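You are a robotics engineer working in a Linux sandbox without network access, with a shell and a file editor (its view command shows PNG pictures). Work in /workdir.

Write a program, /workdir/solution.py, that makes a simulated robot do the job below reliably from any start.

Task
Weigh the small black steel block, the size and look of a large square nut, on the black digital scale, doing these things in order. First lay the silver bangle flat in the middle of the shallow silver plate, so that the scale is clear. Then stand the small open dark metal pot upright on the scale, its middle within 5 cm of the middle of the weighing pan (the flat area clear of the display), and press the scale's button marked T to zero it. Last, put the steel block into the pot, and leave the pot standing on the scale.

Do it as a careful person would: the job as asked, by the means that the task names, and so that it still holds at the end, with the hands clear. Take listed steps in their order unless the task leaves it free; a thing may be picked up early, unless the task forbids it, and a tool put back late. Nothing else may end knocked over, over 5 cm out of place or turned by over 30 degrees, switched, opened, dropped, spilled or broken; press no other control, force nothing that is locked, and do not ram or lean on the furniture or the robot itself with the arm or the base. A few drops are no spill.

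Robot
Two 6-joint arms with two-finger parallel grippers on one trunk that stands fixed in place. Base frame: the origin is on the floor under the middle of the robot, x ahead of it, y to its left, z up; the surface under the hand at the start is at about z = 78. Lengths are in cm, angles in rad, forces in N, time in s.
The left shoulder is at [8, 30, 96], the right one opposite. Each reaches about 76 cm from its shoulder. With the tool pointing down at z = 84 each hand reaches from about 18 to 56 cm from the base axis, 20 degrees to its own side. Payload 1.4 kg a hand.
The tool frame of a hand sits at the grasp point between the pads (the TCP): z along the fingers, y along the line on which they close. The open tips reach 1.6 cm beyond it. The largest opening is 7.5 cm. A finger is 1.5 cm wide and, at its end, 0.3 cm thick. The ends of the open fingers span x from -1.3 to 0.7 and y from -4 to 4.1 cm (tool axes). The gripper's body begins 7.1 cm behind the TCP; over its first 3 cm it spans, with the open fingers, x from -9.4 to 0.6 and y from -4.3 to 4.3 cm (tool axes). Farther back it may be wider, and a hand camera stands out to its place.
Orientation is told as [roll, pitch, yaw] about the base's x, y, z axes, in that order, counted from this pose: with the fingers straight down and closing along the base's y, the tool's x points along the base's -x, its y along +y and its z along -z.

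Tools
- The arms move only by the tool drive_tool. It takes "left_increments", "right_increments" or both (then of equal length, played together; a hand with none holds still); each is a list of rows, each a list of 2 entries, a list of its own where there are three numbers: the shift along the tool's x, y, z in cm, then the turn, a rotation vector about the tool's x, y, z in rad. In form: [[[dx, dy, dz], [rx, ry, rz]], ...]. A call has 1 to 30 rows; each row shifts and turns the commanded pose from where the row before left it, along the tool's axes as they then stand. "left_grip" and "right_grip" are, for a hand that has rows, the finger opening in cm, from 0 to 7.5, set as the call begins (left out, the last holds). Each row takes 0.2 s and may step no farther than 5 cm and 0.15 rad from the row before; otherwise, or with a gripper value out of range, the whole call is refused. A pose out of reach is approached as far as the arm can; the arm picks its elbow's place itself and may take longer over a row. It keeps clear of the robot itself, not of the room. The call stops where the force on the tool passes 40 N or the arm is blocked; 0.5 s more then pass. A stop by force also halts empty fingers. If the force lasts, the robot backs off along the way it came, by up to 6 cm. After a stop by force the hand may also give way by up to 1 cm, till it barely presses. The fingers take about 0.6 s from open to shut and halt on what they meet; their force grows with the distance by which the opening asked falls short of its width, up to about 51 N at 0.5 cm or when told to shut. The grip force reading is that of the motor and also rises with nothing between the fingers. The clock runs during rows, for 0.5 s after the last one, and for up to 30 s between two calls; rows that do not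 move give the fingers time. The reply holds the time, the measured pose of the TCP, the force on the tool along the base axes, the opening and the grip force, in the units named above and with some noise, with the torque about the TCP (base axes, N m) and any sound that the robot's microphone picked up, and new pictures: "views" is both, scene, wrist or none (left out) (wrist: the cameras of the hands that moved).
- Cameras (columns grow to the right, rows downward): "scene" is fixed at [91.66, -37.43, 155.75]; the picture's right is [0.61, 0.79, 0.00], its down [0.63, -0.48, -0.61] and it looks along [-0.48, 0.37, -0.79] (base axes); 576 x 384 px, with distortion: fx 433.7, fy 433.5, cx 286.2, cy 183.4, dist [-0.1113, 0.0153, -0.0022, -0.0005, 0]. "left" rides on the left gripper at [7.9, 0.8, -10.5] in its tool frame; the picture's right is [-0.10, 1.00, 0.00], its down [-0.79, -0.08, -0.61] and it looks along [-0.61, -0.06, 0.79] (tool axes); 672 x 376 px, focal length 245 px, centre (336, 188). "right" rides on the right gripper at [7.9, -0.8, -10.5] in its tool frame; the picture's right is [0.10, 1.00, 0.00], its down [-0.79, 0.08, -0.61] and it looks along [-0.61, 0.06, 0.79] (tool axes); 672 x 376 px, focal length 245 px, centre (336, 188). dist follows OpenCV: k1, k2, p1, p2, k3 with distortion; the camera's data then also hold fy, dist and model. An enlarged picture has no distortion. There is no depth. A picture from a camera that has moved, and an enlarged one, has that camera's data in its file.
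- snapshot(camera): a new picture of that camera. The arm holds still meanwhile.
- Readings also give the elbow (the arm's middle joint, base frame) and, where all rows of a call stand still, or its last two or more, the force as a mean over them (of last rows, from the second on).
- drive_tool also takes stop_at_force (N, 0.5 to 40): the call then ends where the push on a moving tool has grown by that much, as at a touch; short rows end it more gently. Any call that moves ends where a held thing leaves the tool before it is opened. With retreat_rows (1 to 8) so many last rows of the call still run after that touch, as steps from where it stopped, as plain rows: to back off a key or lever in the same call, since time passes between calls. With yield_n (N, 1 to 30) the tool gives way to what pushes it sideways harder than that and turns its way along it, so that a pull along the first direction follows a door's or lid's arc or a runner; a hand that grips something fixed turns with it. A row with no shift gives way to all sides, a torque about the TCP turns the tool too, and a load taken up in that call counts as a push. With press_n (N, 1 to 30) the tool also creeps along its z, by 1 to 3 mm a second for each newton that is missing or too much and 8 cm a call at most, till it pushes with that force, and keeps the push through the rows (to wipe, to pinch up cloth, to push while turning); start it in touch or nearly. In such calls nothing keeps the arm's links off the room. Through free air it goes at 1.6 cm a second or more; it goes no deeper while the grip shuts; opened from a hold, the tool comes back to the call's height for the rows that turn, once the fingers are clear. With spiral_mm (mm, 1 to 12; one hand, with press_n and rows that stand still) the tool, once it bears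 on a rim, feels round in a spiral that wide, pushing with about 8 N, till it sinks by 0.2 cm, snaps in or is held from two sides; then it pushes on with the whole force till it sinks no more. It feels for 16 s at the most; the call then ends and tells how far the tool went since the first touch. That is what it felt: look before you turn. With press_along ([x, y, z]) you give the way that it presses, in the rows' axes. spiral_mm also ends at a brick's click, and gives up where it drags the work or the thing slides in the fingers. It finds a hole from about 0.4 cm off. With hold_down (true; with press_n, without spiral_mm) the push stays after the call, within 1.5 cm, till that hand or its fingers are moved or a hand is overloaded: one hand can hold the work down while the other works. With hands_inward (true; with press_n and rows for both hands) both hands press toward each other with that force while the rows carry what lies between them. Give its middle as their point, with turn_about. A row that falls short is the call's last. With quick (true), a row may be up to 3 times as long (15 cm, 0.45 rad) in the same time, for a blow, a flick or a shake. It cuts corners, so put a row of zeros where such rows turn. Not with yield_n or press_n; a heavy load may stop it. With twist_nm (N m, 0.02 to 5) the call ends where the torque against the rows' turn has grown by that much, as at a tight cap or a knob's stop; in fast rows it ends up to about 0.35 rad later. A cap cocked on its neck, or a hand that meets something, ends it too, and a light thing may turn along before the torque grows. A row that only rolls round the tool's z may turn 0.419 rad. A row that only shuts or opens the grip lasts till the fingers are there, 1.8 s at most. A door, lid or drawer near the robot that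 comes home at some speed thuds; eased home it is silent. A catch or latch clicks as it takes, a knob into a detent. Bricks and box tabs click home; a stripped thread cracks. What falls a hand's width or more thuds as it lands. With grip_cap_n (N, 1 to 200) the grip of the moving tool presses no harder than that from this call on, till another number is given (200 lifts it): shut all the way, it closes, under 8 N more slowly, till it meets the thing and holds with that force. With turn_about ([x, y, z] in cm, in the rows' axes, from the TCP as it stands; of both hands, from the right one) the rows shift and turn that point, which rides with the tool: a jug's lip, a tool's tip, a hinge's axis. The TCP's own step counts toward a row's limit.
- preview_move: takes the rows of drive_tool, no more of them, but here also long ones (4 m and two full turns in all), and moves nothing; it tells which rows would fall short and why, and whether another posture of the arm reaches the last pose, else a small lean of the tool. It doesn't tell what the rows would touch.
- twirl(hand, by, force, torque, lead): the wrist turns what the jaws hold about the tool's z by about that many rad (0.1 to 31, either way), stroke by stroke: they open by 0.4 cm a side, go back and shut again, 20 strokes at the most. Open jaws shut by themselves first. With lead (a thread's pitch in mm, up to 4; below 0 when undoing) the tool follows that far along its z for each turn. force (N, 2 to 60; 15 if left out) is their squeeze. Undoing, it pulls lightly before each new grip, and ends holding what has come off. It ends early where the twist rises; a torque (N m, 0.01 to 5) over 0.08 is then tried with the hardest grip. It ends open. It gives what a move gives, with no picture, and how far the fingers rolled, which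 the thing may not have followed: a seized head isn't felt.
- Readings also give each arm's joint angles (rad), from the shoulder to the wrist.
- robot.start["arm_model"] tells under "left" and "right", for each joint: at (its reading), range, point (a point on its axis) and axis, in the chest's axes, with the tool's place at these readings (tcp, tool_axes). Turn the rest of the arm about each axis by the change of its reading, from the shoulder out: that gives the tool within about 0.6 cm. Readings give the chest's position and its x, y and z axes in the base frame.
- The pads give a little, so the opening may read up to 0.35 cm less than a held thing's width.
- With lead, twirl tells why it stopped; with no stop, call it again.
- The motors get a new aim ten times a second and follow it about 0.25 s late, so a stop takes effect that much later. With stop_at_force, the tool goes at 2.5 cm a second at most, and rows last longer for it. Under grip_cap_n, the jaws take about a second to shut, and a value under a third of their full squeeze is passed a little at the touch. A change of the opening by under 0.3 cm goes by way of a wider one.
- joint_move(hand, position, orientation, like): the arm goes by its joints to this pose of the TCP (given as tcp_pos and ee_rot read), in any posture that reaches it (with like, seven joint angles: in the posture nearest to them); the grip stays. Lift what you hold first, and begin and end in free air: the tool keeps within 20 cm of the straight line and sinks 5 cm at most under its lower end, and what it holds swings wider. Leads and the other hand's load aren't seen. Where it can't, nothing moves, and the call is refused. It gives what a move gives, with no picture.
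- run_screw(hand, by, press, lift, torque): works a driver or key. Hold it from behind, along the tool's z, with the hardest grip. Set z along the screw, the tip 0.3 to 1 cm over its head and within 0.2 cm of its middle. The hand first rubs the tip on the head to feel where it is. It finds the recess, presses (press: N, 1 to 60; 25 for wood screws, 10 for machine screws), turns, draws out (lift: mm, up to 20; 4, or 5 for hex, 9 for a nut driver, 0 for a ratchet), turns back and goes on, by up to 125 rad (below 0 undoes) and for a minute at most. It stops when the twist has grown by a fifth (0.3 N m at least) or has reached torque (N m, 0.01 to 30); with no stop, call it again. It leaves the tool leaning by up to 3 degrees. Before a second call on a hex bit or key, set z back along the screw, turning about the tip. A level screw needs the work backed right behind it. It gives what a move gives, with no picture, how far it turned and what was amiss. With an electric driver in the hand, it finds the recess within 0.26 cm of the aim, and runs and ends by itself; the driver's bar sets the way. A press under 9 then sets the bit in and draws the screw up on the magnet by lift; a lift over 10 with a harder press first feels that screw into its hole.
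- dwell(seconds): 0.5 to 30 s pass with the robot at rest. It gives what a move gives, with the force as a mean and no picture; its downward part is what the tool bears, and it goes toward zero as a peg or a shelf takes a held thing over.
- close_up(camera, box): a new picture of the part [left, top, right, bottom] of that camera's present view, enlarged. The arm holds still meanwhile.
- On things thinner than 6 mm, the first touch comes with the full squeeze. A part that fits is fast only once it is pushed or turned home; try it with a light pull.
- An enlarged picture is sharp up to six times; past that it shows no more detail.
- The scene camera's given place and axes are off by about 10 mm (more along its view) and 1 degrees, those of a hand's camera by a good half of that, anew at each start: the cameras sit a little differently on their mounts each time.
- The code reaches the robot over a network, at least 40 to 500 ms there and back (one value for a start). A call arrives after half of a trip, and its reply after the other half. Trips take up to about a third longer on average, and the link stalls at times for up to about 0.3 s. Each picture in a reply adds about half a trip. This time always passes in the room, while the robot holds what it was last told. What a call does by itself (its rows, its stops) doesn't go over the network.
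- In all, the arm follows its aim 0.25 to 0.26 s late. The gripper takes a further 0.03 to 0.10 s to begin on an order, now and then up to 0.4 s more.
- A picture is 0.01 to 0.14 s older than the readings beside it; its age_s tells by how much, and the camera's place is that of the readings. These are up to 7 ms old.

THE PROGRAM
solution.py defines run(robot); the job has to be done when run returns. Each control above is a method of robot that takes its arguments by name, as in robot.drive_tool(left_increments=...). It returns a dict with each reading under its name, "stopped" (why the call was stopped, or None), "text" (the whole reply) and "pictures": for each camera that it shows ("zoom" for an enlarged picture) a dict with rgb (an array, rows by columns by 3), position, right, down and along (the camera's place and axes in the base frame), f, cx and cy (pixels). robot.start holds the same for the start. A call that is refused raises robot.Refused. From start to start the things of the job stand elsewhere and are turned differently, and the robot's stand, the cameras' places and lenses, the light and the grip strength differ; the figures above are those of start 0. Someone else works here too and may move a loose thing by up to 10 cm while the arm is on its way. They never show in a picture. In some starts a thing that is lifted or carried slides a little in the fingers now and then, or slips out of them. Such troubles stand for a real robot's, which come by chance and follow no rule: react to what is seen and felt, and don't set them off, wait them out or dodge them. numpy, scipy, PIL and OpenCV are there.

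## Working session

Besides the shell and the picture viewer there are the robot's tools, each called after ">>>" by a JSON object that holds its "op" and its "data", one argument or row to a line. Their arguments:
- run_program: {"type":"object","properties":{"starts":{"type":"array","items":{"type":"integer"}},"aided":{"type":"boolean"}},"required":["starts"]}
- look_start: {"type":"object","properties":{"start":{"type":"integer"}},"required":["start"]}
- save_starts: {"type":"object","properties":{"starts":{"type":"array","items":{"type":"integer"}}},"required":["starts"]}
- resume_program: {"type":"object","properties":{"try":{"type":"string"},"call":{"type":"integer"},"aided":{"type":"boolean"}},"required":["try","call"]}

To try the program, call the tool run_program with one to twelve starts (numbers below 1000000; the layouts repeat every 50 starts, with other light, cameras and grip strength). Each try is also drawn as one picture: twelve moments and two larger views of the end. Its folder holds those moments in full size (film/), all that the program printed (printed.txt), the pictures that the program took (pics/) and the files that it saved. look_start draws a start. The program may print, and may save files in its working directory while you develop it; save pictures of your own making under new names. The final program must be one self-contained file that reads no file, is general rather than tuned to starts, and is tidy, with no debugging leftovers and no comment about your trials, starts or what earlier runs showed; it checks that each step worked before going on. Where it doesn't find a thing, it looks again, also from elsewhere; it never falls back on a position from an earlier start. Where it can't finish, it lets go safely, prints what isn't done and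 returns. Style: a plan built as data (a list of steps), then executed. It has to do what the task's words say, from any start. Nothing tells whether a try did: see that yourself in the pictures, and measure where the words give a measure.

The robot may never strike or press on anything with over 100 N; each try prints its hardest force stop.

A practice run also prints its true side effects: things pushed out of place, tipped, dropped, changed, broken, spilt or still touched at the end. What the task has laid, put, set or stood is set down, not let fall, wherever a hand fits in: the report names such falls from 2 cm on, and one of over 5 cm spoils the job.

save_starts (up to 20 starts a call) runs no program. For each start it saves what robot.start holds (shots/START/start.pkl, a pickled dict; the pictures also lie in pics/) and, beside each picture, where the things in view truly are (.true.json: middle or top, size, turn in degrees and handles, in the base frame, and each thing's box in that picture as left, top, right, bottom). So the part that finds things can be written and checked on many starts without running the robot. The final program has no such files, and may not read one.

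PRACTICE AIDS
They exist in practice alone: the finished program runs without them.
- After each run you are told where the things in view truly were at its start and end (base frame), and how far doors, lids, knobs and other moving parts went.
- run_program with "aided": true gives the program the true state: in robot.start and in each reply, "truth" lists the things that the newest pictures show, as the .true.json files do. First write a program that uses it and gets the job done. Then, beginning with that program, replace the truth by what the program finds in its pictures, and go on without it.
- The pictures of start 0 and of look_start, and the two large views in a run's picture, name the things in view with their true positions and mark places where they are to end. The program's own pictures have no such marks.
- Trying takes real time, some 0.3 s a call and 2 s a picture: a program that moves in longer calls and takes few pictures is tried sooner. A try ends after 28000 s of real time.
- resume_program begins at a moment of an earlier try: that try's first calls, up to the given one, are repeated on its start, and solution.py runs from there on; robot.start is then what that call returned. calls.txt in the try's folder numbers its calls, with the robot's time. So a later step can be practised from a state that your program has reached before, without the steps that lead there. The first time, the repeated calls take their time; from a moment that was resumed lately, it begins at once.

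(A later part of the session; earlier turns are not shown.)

>>> {"op": "run_program", "data": {
  "starts": [20,21,22,23,24,25,26,27,28,29,30,31]
}}

```text
start 20: the program ran to its end; ended at 440 s after 248 calls; force stops 0; side effects: none; picture: runs/017_start20/film.png
truly, at the start (base frame, cm): silver bangle middle [43.8, 1.4, 80.1], turned -90.0 degrees; silver plate top [36.9, 30.7, 78.5], turned 87.0 degrees; punch pot middle [44.6, -18.5, 80.7], turned -106.0 degrees; scale pan top [43.8, 1.4, 79.8], turned -90.0 degrees; scale tare button middle [33.4, -4.1, 79.9], slid to -0.0 (shut 0.0, open 0.2); steel die block middle [22.5, 13.5, 78.8], turned -65.0 degrees; scale middle [42.0, 1.4, 78.9], turned -90.0 degrees; silver offering plate middle [36.9, 30.7, 78.8], turned 87.0 degrees; middle left upper drawer middle [37.7, -7.5, 63.7], slid to 0.0 (shut 0.0, open 34.0)
truly, at the end (base frame, cm): silver bangle middle [36.9, 30.8, 78.8], turned -47.0 degrees; silver plate top [36.9, 30.7, 78.5], turned 87.0 degrees; punch pot middle [43.8, 2.0, 82.5], turned -91.0 degrees; scale pan top [43.8, 1.4, 79.8], turned -90.0 degrees; scale tare button middle [33.4, -4.1, 79.9], slid to -0.0 (shut 0.0, open 0.2); steel die block middle [44.3, 1.6, 81.0], turned -38.0 degrees; silver offering plate middle [36.9, 30.7, 78.8], turned 87.0 degrees; scale middle [42.0, 1.4, 78.9], turned -90.0 degrees
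truly, parts that move: scale tare button slides from 0 (shut) to 2 (open) mm: -0 at the start, -0 to 2 on the way, -0 at the end; middle left upper drawer slides from 0 (shut) to 340 (open) mm: 0 at the start, 0 to 0 on the way, 0 at the end; middle left lower drawer slides from 0 (shut) to 340 (open) mm: 0 at the start, 0 to 0 on the way, 0 at the end
Step: lay the bangle flat in the middle of the plate
Step: stand the pot on the middle of the weighing pan
Step: press T to zero the scale
Step: put the steel block into the pot
Done: the block is in the pot on the zeroed scale.

start 21: the program ran to its end; ended at 327 s after 230 calls; force stops 0; side effects: none; picture: runs/017_start21/film.png
truly, at the start (base frame, cm): silver bangle middle [42.1, 0.0, 80.1], turned -90.0 degrees; silver plate top [49.1, 22.6, 78.5], turned -112.0 degrees; punch pot middle [43.6, -21.9, 80.7], turned 173.0 degrees; scale pan top [42.1, 0.0, 79.8], turned -90.0 degrees; scale tare button middle [31.7, -5.5, 79.9], slid to -0.0 (shut 0.0, open 0.2); steel die block middle [31.0, 22.5, 78.8], turned -154.0 degrees; scale middle [40.3, 0.0, 78.9], turned -90.0 degrees; silver offering plate middle [49.1, 22.6, 78.8], turned -112.0 degrees; middle left upper drawer middle [42.7, -12.5, 63.7], slid to 0.0 (shut 0.0, open 34.0)
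truly, at the end (base frame, cm): silver bangle middle [49.2, 22.8, 78.8], turned -58.0 degrees; silver plate top [49.1, 22.6, 78.5], turned -112.0 degrees; punch pot middle [41.9, 0.5, 82.5], turned -160.0 degrees; scale pan top [42.1, 0.0, 79.8], turned -90.0 degrees; scale tare button middle [31.7, -5.5, 79.9], slid to -0.0 (shut 0.0, open 0.2); steel die block middle [42.4, 0.3, 81.0], turned 137.0 degrees; silver offering plate middle [49.1, 22.6, 78.8], turned -112.0 degrees; scale middle [40.3, 0.0, 78.9], turned -90.0 degrees
truly, parts that move: scale tare button slides from 0 (shut) to 2 (open) mm: -0 at the start, -0 to 2 on the way, -0 at the end; middle left upper drawer slides from 0 (shut) to 340 (open) mm: 0 at the start, 0 to 0 on the way, 0 at the end; far left upper drawer slides from 0 (shut) to 340 (open) mm: 0 at the start, 0 to 0 on the way, 0 at the end; middle left lower drawer slides from 0 (shut) to 340 (open) mm: 0 at the start, 0 to 0 on the way, 0 at the end; far left lower drawer slides from 0 (shut) to 340 (open) mm: 0 at the start, 0 to 0 on the way, 0 at the end
Step: lay the bangle flat in the middle of the plate
Step: stand the pot on the middle of the weighing pan
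Step: press T to zero the scale
Step: put the steel block into the pot
Done: the block is in the pot on the zeroed scale.

start 22: the program ran to its end; ended at 375 s after 277 calls; force stops 0; side effects: none; picture: runs/017_start22/film.png
truly, at the start (base frame, cm): silver bangle middle [48.8, -7.2, 80.1], turned -90.0 degrees; silver plate top [53.6, 23.2, 78.5], turned 117.0 degrees; punch pot middle [58.6, -31.6, 80.7], turned 23.0 degrees; scale pan top [48.8, -7.2, 79.8], turned -90.0 degrees; scale tare button middle [38.4, -12.7, 79.9], slid to -0.0 (shut 0.0, open 0.2); steel die block middle [37.4, 9.4, 78.8], turned 99.0 degrees; scale middle [47.0, -7.2, 78.9], turned -90.0 degrees; silver offering plate middle [53.6, 23.2, 78.8], turned 117.0 degrees; middle left upper drawer middle [42.7, -12.5, 63.7], slid to 0.0 (shut 0.0, open 34.0)
truly, at the end (base frame, cm): silver bangle middle [53.3, 23.4, 78.8], turned -87.0 degrees; silver plate top [53.6, 23.2, 78.5], turned 117.0 degrees; punch pot middle [48.9, -7.1, 82.5], turned 57.0 degrees; scale pan top [48.8, -7.2, 79.8], turned -90.0 degrees; scale tare button middle [38.4, -12.7, 79.9], slid to -0.0 (shut 0.0, open 0.2); steel die block middle [49.2, -7.0, 81.0], turned 29.0 degrees; silver offering plate middle [53.6, 23.2, 78.8], turned 117.0 degrees; scale middle [47.0, -7.2, 78.9], turned -90.0 degrees; far left upper drawer middle [42.7, 44.5, 63.7], slid to 0.0 (shut 0.0, open 34.0)
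truly, parts that move: scale tare button slides from 0 (shut) to 2 (open) mm: -0 at the start, -0 to 2 on the way, -0 at the end; middle left upper drawer slides from 0 (shut) to 340 (open) mm: 0 at the start, 0 to 0 on the way, 0 at the end; far left upper drawer slides from 0 (shut) to 340 (open) mm: 0 at the start, 0 to 0 on the way, 0 at the end; middle left lower drawer slides from 0 (shut) to 340 (open) mm: 0 at the start, 0 to 0 on the way, 0 at the end; far left lower drawer slides from 0 (shut) to 340 (open) mm: 0 at the start, 0 to 0 on the way, 0 at the end
Step: lay the bangle flat in the middle of the plate
Step: stand the pot on the middle of the weighing pan
Step: press T to zero the scale
Step: put the steel block into the pot
Done: the block is in the pot on the zeroed scale.

start 23: the program ran to its end; ended at 386 s after 256 calls; force stops 0; side effects: none; picture: runs/017_start23/film.png
truly, at the start (base frame, cm): silver bangle middle [40.6, -5.0, 80.1], turned -90.0 degrees; silver plate top [50.5, 23.1, 78.5], turned 176.0 degrees; punch pot middle [36.9, -26.8, 80.7], turned 180.0 degrees; scale pan top [40.6, -5.0, 79.8], turned -90.0 degrees; scale tare button middle [30.2, -10.5, 79.9], slid to -0.0 (shut 0.0, open 0.2); steel die block middle [37.7, 17.8, 78.8], turned 177.0 degrees; scale middle [38.8, -5.0, 78.9], turned -90.0 degrees; silver offering plate middle [50.5, 23.1, 78.8], turned 176.0 degrees; middle left upper drawer middle [42.7, -17.5, 63.7], slid to 0.0 (shut 0.0, open 34.0)
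truly, at the end (base frame, cm): silver bangle middle [50.5, 23.1, 78.8], turned -50.0 degrees; silver plate top [50.5, 22.9, 78.5], turned 176.0 degrees; punch pot middle [40.7, -4.5, 82.5], turned -141.0 degrees; scale pan top [40.6, -5.0, 79.8], turned -90.0 degrees; scale tare button middle [30.2, -10.5, 79.9], slid to -0.0 (shut 0.0, open 0.2); steel die block middle [40.9, -4.7, 81.0], turned 130.0 degrees; silver offering plate middle [50.5, 22.9, 78.8], turned 176.0 degrees; scale middle [38.8, -5.0, 78.9], turned -90.0 degrees; far left upper drawer middle [42.7, 39.5, 63.7], slid to 0.0 (shut 0.0, open 34.0)
truly, parts that move: scale tare button slides from 0 (shut) to 2 (open) mm: -0 at the start, -0 to 2 on the way, -0 at the end; middle left upper drawer slides from 0 (shut) to 340 (open) mm: 0 at the start, 0 to 0 on the way, 0 at the end; far left upper drawer slides from 0 (shut) to 340 (open) mm: 0 at the start, 0 to 0 on the way, 0 at the end; middle left lower drawer slides from 0 (shut) to 340 (open) mm: 0 at the start, 0 to 0 on the way, 0 at the end; far left lower drawer slides from 0 (shut) to 340 (open) mm: 0 at the start, 0 to 0 on the way, 0 at the end
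Step: lay the bangle flat in the middle of the plate
Step: stand the pot on the middle of the weighing pan
Step: press T to zero the scale
Step: put the steel block into the pot
Done: the block is in the pot on the zeroed scale.

start 24: the program ran to its end; ended at 360 s after 248 calls; force stops 0; side effects: none; picture: runs/017_start24/film.png
truly, at the start (base frame, cm): silver bangle middle [43.8, -4.3, 80.1], turned -90.0 degrees; silver plate top [44.3, 18.1, 78.5], turned -171.0 degrees; punch pot middle [44.0, -26.3, 80.7], turned 143.0 degrees; scale pan top [43.8, -4.3, 79.8], turned -90.0 degrees; scale tare button middle [33.4, -9.8, 79.9], slid to -0.0 (shut 0.0, open 0.2); steel die block middle [22.8, 20.2, 78.8], turned 53.0 degrees; silver offering plate middle [44.3, 18.1, 78.8], turned -171.0 degrees; scale middle [42.0, -4.3, 78.9], turned -90.0 degrees; middle left upper drawer middle [37.7, -7.5, 63.7], slid to 0.0 (shut 0.0, open 34.0)
truly, at the end (base frame, cm): silver bangle middle [44.2, 18.0, 78.8], turned -58.0 degrees; silver plate top [44.2, 17.9, 78.5], turned -171.0 degrees; punch pot middle [43.8, -3.6, 82.5], turned 175.0 degrees; scale pan top [43.8, -4.3, 79.8], turned -90.0 degrees; scale tare button middle [33.4, -9.8, 79.9], slid to -0.0 (shut 0.0, open 0.2); steel die block middle [44.5, -4.5, 81.0], turned -42.0 degrees; silver offering plate middle [44.2, 17.9, 78.8], turned -171.0 degrees; scale middle [42.0, -4.3, 78.9], turned -90.0 degrees
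truly, parts that move: scale tare button slides from 0 (shut) to 2 (open) mm: -0 at the start, -0 to 2 on the way, -0 at the end; middle left upper drawer slides from 0 (shut) to 340 (open) mm: 0 at the start, 0 to 0 on the way, 0 at the end; far left upper drawer slides from 0 (shut) to 340 (open) mm: 0 at the start, 0 to 0 on the way, 0 at the end; far left lower drawer slides from 0 (shut) to 340 (open) mm: 0 at the start, 0 to 0 on the way, 0 at the end
Step: lay the bangle flat in the middle of the plate
Step: stand the pot on the middle of the weighing pan
Step: press T to zero the scale
Step: put the steel block into the pot
Done: the block is in the pot on the zeroed scale.

start 25: the program ran to its end; ended at 490 s after 304 calls; force stops 0; side effects: none; picture: runs/017_start25/film.png
truly, at the start (base frame, cm): silver bangle middle [59.6, 5.0, 80.1], turned -90.0 degrees; silver plate top [61.9, 30.6, 78.5], turned -112.0 degrees; punch pot middle [57.9, -12.7, 80.7], turned 147.0 degrees; scale pan top [59.6, 5.0, 79.8], turned -90.0 degrees; scale tare button middle [49.2, -0.5, 79.9], slid to -0.0 (shut 0.0, open 0.2); steel die block middle [43.1, 31.6, 78.8], turned -62.0 degrees; middle left upper drawer middle [42.7, -7.5, 63.7], slid to 0.0 (shut 0.0, open 34.0); scale middle [57.8, 5.0, 78.9], turned -90.0 degrees; doming punch middle [75.0, -46.7, 78.5], turned -69.0 degrees; round punch middle [73.7, -52.9, 78.2], turned -99.0 degrees; round punch middle [74.6, -53.1, 78.4], turned -97.0 degrees; stub punch middle [77.1, -49.1, 79.0], turned 111.0 degrees; green plastic cap middle [72.3, -56.5, 78.5], turned -111.0 degrees; silver offering plate middle [61.9, 30.6, 78.8], turned -112.0 degrees; liner punch middle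 [75.7, -52.7, 78.3], turned -96.0 degrees; silver crown middle [85.1, -34.5, 87.5], turned -87.0 degrees
truly, at the end (base frame, cm): silver bangle middle [61.9, 31.0, 78.8], turned -48.0 degrees; silver plate top [61.9, 30.9, 78.5], turned -112.0 degrees; punch pot middle [60.0, 5.7, 82.5], turned 167.0 degrees; scale pan top [59.6, 5.0, 79.8], turned -90.0 degrees; scale tare button middle [49.2, -0.5, 79.9], slid to -0.0 (shut 0.0, open 0.2); steel die block middle [61.3, 4.9, 81.0], turned -34.0 degrees
truly, parts that move: scale tare button slides from 0 (shut) to 2 (open) mm: -0 at the start, -0 to 2 on the way, -0 at the end; middle left upper drawer slides from 0 (shut) to 340 (open) mm: 0 at the start, 0 to 0 on the way, 0 at the end; middle left lower drawer slides from 0 (shut) to 340 (open) mm: 0 at the start, 0 to 0 on the way, 0 at the end; far left upper drawer slides from 0 (shut) to 340 (open) mm: 0 at the start, 0 to 0 on the way, 0 at the end
Step: lay the bangle flat in the middle of the plate
Step: stand the pot on the middle of the weighing pan
Step: press T to zero the scale
Step: put the steel block into the pot
Done: the block is in the pot on the zeroed scale.

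start 26: the program ran to its end; ended at 392 s after 257 calls; force stops 0; side effects: none; picture: runs/017_start26/film.png
truly, at the start (base frame, cm): silver bangle middle [39.4, 5.0, 80.1], turned -90.0 degrees; silver plate top [55.8, 29.0, 78.5], turned -52.0 degrees; punch pot middle [51.0, -20.2, 80.7], turned 83.0 degrees; scale pan top [39.4, 5.0, 79.8], turned -90.0 degrees; scale tare button middle [29.0, -0.5, 79.9], slid to -0.0 (shut 0.0, open 0.2); steel die block middle [39.8, 19.0, 78.8], turned -52.0 degrees; scale middle [37.6, 5.0, 78.9], turned -90.0 degrees; silver offering plate middle [55.8, 29.0, 78.8], turned -52.0 degrees
truly, at the end (base frame, cm): silver bangle middle [55.9, 28.9, 78.8], turned -60.0 degrees; silver plate top [55.8, 28.8, 78.5], turned -52.0 degrees; punch pot middle [39.3, 5.5, 82.5], turned 116.0 degrees; scale pan top [39.4, 5.0, 79.8], turned -90.0 degrees; scale tare button middle [29.0, -0.5, 79.9], slid to -0.0 (shut 0.0, open 0.2); steel die block middle [39.9, 5.1, 81.0], turned -39.0 degrees; scale middle [37.6, 5.0, 78.9], turned -90.0 degrees; silver offering plate middle [55.8, 28.8, 78.8], turned -52.0 degrees
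truly, parts that move: scale tare button slides from 0 (shut) to 2 (open) mm: -0 at the start, -0 to 2 on the way, -0 at the end; far left upper drawer slides from 0 (shut) to 340 (open) mm: 0 at the start, 0 to 0 on the way, 0 at the end; far left lower drawer slides from 0 (shut) to 340 (open) mm: 0 at the start, 0 to 0 on the way, 0 at the end
Step: lay the bangle flat in the middle of the plate
Step: stand the pot on the middle of the weighing pan
Step: press T to zero the scale
Step: put the steel block into the pot
Done: the block is in the pot on the zeroed scale.

start 27: the program ran to its end; ended at 509 s after 315 calls; force stops 0; side effects: none; picture: runs/017_start27/film.png
truly, at the start (base frame, cm): silver bangle middle [61.7, 5.0, 80.1], turned -90.0 degrees; silver plate top [62.8, 27.0, 78.5], turned -10.0 degrees; punch pot middle [64.1, -21.5, 80.7], turned -108.0 degrees; scale pan top [61.7, 5.0, 79.8], turned -90.0 degrees; scale tare button middle [51.3, -0.5, 79.9], slid to -0.0 (shut 0.0, open 0.2); steel die block middle [44.9, 29.3, 78.8], turned -94.0 degrees; scale middle [59.9, 5.0, 78.9], turned -90.0 degrees; middle left upper drawer middle [42.7, -7.5, 63.7], slid to 0.0 (shut 0.0, open 34.0); silver offering plate middle [62.8, 27.0, 78.8], turned -10.0 degrees
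truly, at the end (base frame, cm): silver bangle middle [63.4, 27.1, 78.8], turned -49.0 degrees; silver plate top [62.8, 27.0, 78.5], turned -10.0 degrees; punch pot middle [62.5, 3.9, 82.5], turned -54.0 degrees; scale pan top [61.7, 5.0, 79.8], turned -90.0 degrees; scale tare button middle [51.3, -0.5, 79.9], slid to -0.0 (shut 0.0, open 0.2); steel die block middle [64.1, 3.3, 81.0], turned -115.0 degrees
truly, parts that move: scale tare button slides from 0 (shut) to 2 (open) mm: -0 at the start, -0 to 2 on the way, -0 at the end; middle left upper drawer slides from 0 (shut) to 340 (open) mm: 0 at the start, 0 to 0 on the way, 0 at the end; far left upper drawer slides from 0 (shut) to 340 (open) mm: 0 at the start, 0 to 0 on the way, 0 at the end; middle left lower drawer slides from 0 (shut) to 340 (open) mm: 0 at the start, 0 to 0 on the way, 0 at the end; far left lower drawer slides from 0 (shut) to 340 (open) mm: 0 at the start, 0 to 0 on the way, 0 at the end
Step: lay the bangle flat in the middle of the plate
Step: stand the pot on the middle of the weighing pan
Setback: right arm: out of reach
Step: press T to zero the scale
Step: put the steel block into the pot
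Done: the block is in the pot on the zeroed scale.

start 28: the program ran to its end; ended at 328 s after 246 calls; force stops 0; side effects: none; picture: runs/017_start28/film.png
truly, at the start (base frame, cm): silver bangle middle [53.2, 0.0, 80.1], turned -90.0 degrees; silver plate top [56.4, 28.6, 78.5], turned 63.0 degrees; punch pot middle [48.4, -17.5, 80.7], turned 50.0 degrees; scale pan top [53.2, 0.0, 79.8], turned -90.0 degrees; scale tare button middle [42.8, -5.5, 79.9], slid to -0.0 (shut 0.0, open 0.2); steel die block middle [55.7, 11.6, 78.8], turned -18.0 degrees; scale middle [51.4, 0.0, 78.9], turned -90.0 degrees; silver offering plate middle [56.4, 28.6, 78.8], turned 63.0 degrees
truly, at the end (base frame, cm): silver bangle middle [56.6, 29.0, 78.8], turned -81.0 degrees; silver plate top [56.5, 28.9, 78.5], turned 62.0 degrees; punch pot middle [53.0, 0.2, 82.5], turned 59.0 degrees; scale pan top [53.2, 0.0, 79.8], turned -90.0 degrees; scale tare button middle [42.8, -5.5, 79.9], slid to -0.0 (shut 0.0, open 0.2); steel die block middle [53.4, -0.1, 81.0], turned -33.0 degrees; silver offering plate middle [56.5, 28.9, 78.8], turned 62.0 degrees
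truly, parts that move: scale tare button slides from 0 (shut) to 2 (open) mm: -0 at the start, -0 to 2 on the way, -0 at the end; far left upper drawer slides from 0 (shut) to 340 (open) mm: 0 at the start, 0 to 0 on the way, 0 at the end; far left lower drawer slides from 0 (shut) to 340 (open) mm: 0 at the start, 0 to 0 on the way, 0 at the end
Step: lay the bangle flat in the middle of the plate
Step: stand the pot on the middle of the weighing pan
Step: press T to zero the scale
Step: put the steel block into the pot
Done: the block is in the pot on the zeroed scale.

start 29: the program ran to its end; ended at 449 s after 260 calls; force stops 0; side effects: none; picture: runs/017_start29/film.png
truly, at the start (base frame, cm): silver bangle middle [51.4, 5.0, 80.1], turned -90.0 degrees; silver plate top [45.6, 32.7, 78.5], turned 95.0 degrees; punch pot middle [58.5, -17.4, 80.7], turned -83.0 degrees; scale pan top [51.4, 5.0, 79.8], turned -90.0 degrees; scale tare button middle [41.0, -0.5, 79.9], slid to -0.0 (shut 0.0, open 0.2); steel die block middle [32.3, 11.7, 78.8], turned 143.0 degrees; silver offering plate middle [45.6, 32.7, 78.8], turned 95.0 degrees; scale middle [49.6, 5.0, 78.9], turned -90.0 degrees; middle left upper drawer middle [37.7, -7.5, 63.7], slid to 0.0 (shut 0.0, open 34.0)
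truly, at the end (base frame, cm): silver bangle middle [45.8, 32.9, 78.8], turned -44.0 degrees; silver plate top [45.6, 32.7, 78.5], turned 95.0 degrees; punch pot middle [51.7, 5.9, 82.5], turned -56.0 degrees; scale pan top [51.4, 5.0, 79.8], turned -90.0 degrees; scale tare button middle [41.0, -0.5, 79.9], slid to -0.0 (shut 0.0, open 0.2); steel die block middle [52.2, 5.8, 81.0], turned 153.0 degrees; silver offering plate middle [45.6, 32.7, 78.8], turned 95.0 degrees
truly, parts that move: scale tare button slides from 0 (shut) to 2 (open) mm: -0 at the start, -0 to 2 on the way, -0 at the end; middle left upper drawer slides from 0 (shut) to 340 (open) mm: 0 at the start, 0 to 0 on the way, 0 at the end; far left upper drawer slides from 0 (shut) to 340 (open) mm: 0 at the start, 0 to 0 on the way, 0 at the end; far left lower drawer slides from 0 (shut) to 340 (open) mm: 0 at the start, 0 to 0 on the way, 0 at the end
Step: lay the bangle flat in the middle of the plate
Step: stand the pot on the middle of the weighing pan
Step: press T to zero the scale
Step: put the steel block into the pot
Done: the block is in the pot on the zeroed scale.

start 30: the program ran to its end; ended at 363 s after 272 calls; force stops 0; side effects: none; picture: runs/017_start30/film.png
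truly, at the start (base frame, cm): silver bangle middle [48.8, -9.6, 80.1], turned -90.0 degrees; silver plate top [43.6, 17.8, 78.5], turned -167.0 degrees; punch pot middle [68.4, -19.1, 80.7], turned 45.0 degrees; scale pan top [48.8, -9.6, 79.8], turned -90.0 degrees; scale tare button middle [38.4, -15.1, 79.9], slid to -0.0 (shut 0.0, open 0.2); steel die block middle [31.9, 2.8, 78.8], turned -64.0 degrees; silver offering plate middle [43.6, 17.8, 78.8], turned -167.0 degrees; scale middle [47.0, -9.6, 78.9], turned -90.0 degrees; middle left upper drawer middle [42.7, -7.5, 63.7], slid to 0.0 (shut 0.0, open 34.0)
truly, at the end (base frame, cm): silver bangle middle [43.8, 17.9, 78.8], turned -44.0 degrees; silver plate top [43.6, 17.8, 78.5], turned -167.0 degrees; punch pot middle [48.8, -9.4, 82.5], turned 58.0 degrees; scale pan top [48.7, -9.6, 79.8], turned -90.0 degrees; scale tare button middle [38.3, -15.1, 79.9], slid to -0.0 (shut 0.0, open 0.2); steel die block middle [49.3, -9.3, 81.0], turned -151.0 degrees; silver offering plate middle [43.6, 17.8, 78.8], turned -167.0 degrees; scale middle [46.9, -9.6, 78.9], turned -90.0 degrees
truly, parts that move: scale tare button slides from 0 (shut) to 2 (open) mm: -0 at the start, -0 to 2 on the way, -0 at the end; middle left upper drawer slides from 0 (shut) to 340 (open) mm: 0 at the start, 0 to 0 on the way, 0 at the end; far left upper drawer slides from 0 (shut) to 340 (open) mm: 0 at the start, 0 to 0 on the way, 0 at the end; middle left lower drawer slides from 0 (shut) to 340 (open) mm: 0 at the start, 0 to 0 on the way, 0 at the end
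Step: lay the bangle flat in the middle of the plate
Step: stand the pot on the middle of the weighing pan
Step: press T to zero the scale
Step: put the steel block into the pot
Done: the block is in the pot on the zeroed scale.

start 31: the program ran to its end; ended at 382 s after 259 calls; force stops 0; side effects: none; picture: runs/017_start31/film.png
truly, at the start (base frame, cm): silver bangle middle [55.0, 5.0, 80.1], turned -90.0 degrees; silver plate top [68.5, 33.1, 78.5], turned 130.0 degrees; punch pot middle [53.9, -22.8, 80.7], turned -109.0 degrees; scale pan top [55.0, 5.0, 79.8], turned -90.0 degrees; scale tare button middle [44.6, -0.5, 79.9], slid to -0.0 (shut 0.0, open 0.2); steel die block middle [36.5, 16.7, 78.8], turned 162.0 degrees; scale middle [53.2, 5.0, 78.9], turned -90.0 degrees; middle left upper drawer middle [42.7, -7.5, 63.7], slid to 0.0 (shut 0.0, open 34.0)
truly, at the end (base frame, cm): silver bangle middle [68.8, 33.1, 78.8], turned -45.0 degrees; silver plate top [68.5, 33.1, 78.5], turned 130.0 degrees; punch pot middle [55.1, 5.6, 82.5], turned -80.0 degrees; scale pan top [55.0, 5.0, 79.8], turned -90.0 degrees; scale tare button middle [44.6, -0.5, 79.9], slid to -0.0 (shut 0.0, open 0.2); steel die block middle [55.7, 5.3, 81.0], turned 156.0 degrees
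truly, parts that move: scale tare button slides from 0 (shut) to 2 (open) mm: -0 at the start, -0 to 2 on the way, -0 at the end; middle left upper drawer slides from 0 (shut) to 340 (open) mm: 0 at the start, 0 to 0 on the way, 0 at the end; far left upper drawer slides from 0 (shut) to 340 (open) mm: 0 at the start, 0 to 0 on the way, 0 at the end; middle left lower drawer slides from 0 (shut) to 340 (open) mm: 0 at the start, 0 to 0 on the way, 0 at the end; far left lower drawer slides from 0 (shut) to 340 (open) mm: 0 at the start, 0 to 0 on the way, 0 at the end
Step: lay the bangle flat in the middle of the plate
Step: stand the pot on the middle of the weighing pan
Step: press T to zero the scale
Step: put the steel block into the pot
Done: the block is in the pot on the zeroed scale.
```

```bash
cd /workdir && md5sum solution.py && wc -l solution.py && ls runs | tail -15 && ls runs/017_start27 && cat runs/017_start27/printed.txt
```

```text
d9c8885596ab2f86e3a7787ff6035b89  solution.py
1402 solution.py
016_start166
016_start167
016_start169
017_start20
017_start21
017_start22
017_start23
017_start24
017_start25
017_start26
017_start27
017_start28
017_start29
017_start30
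017_start31
calls.txt
film
film.png
pics
printed.txt
solution.py
Step: lay the bangle flat in the middle of the plate
Step: stand the pot on the middle of the weighing pan
Setback: right arm: out of reach
Step: press T to zero the scale
Step: put the steel block into the pot
Done: the block is in the pot on the zeroed scale.
```

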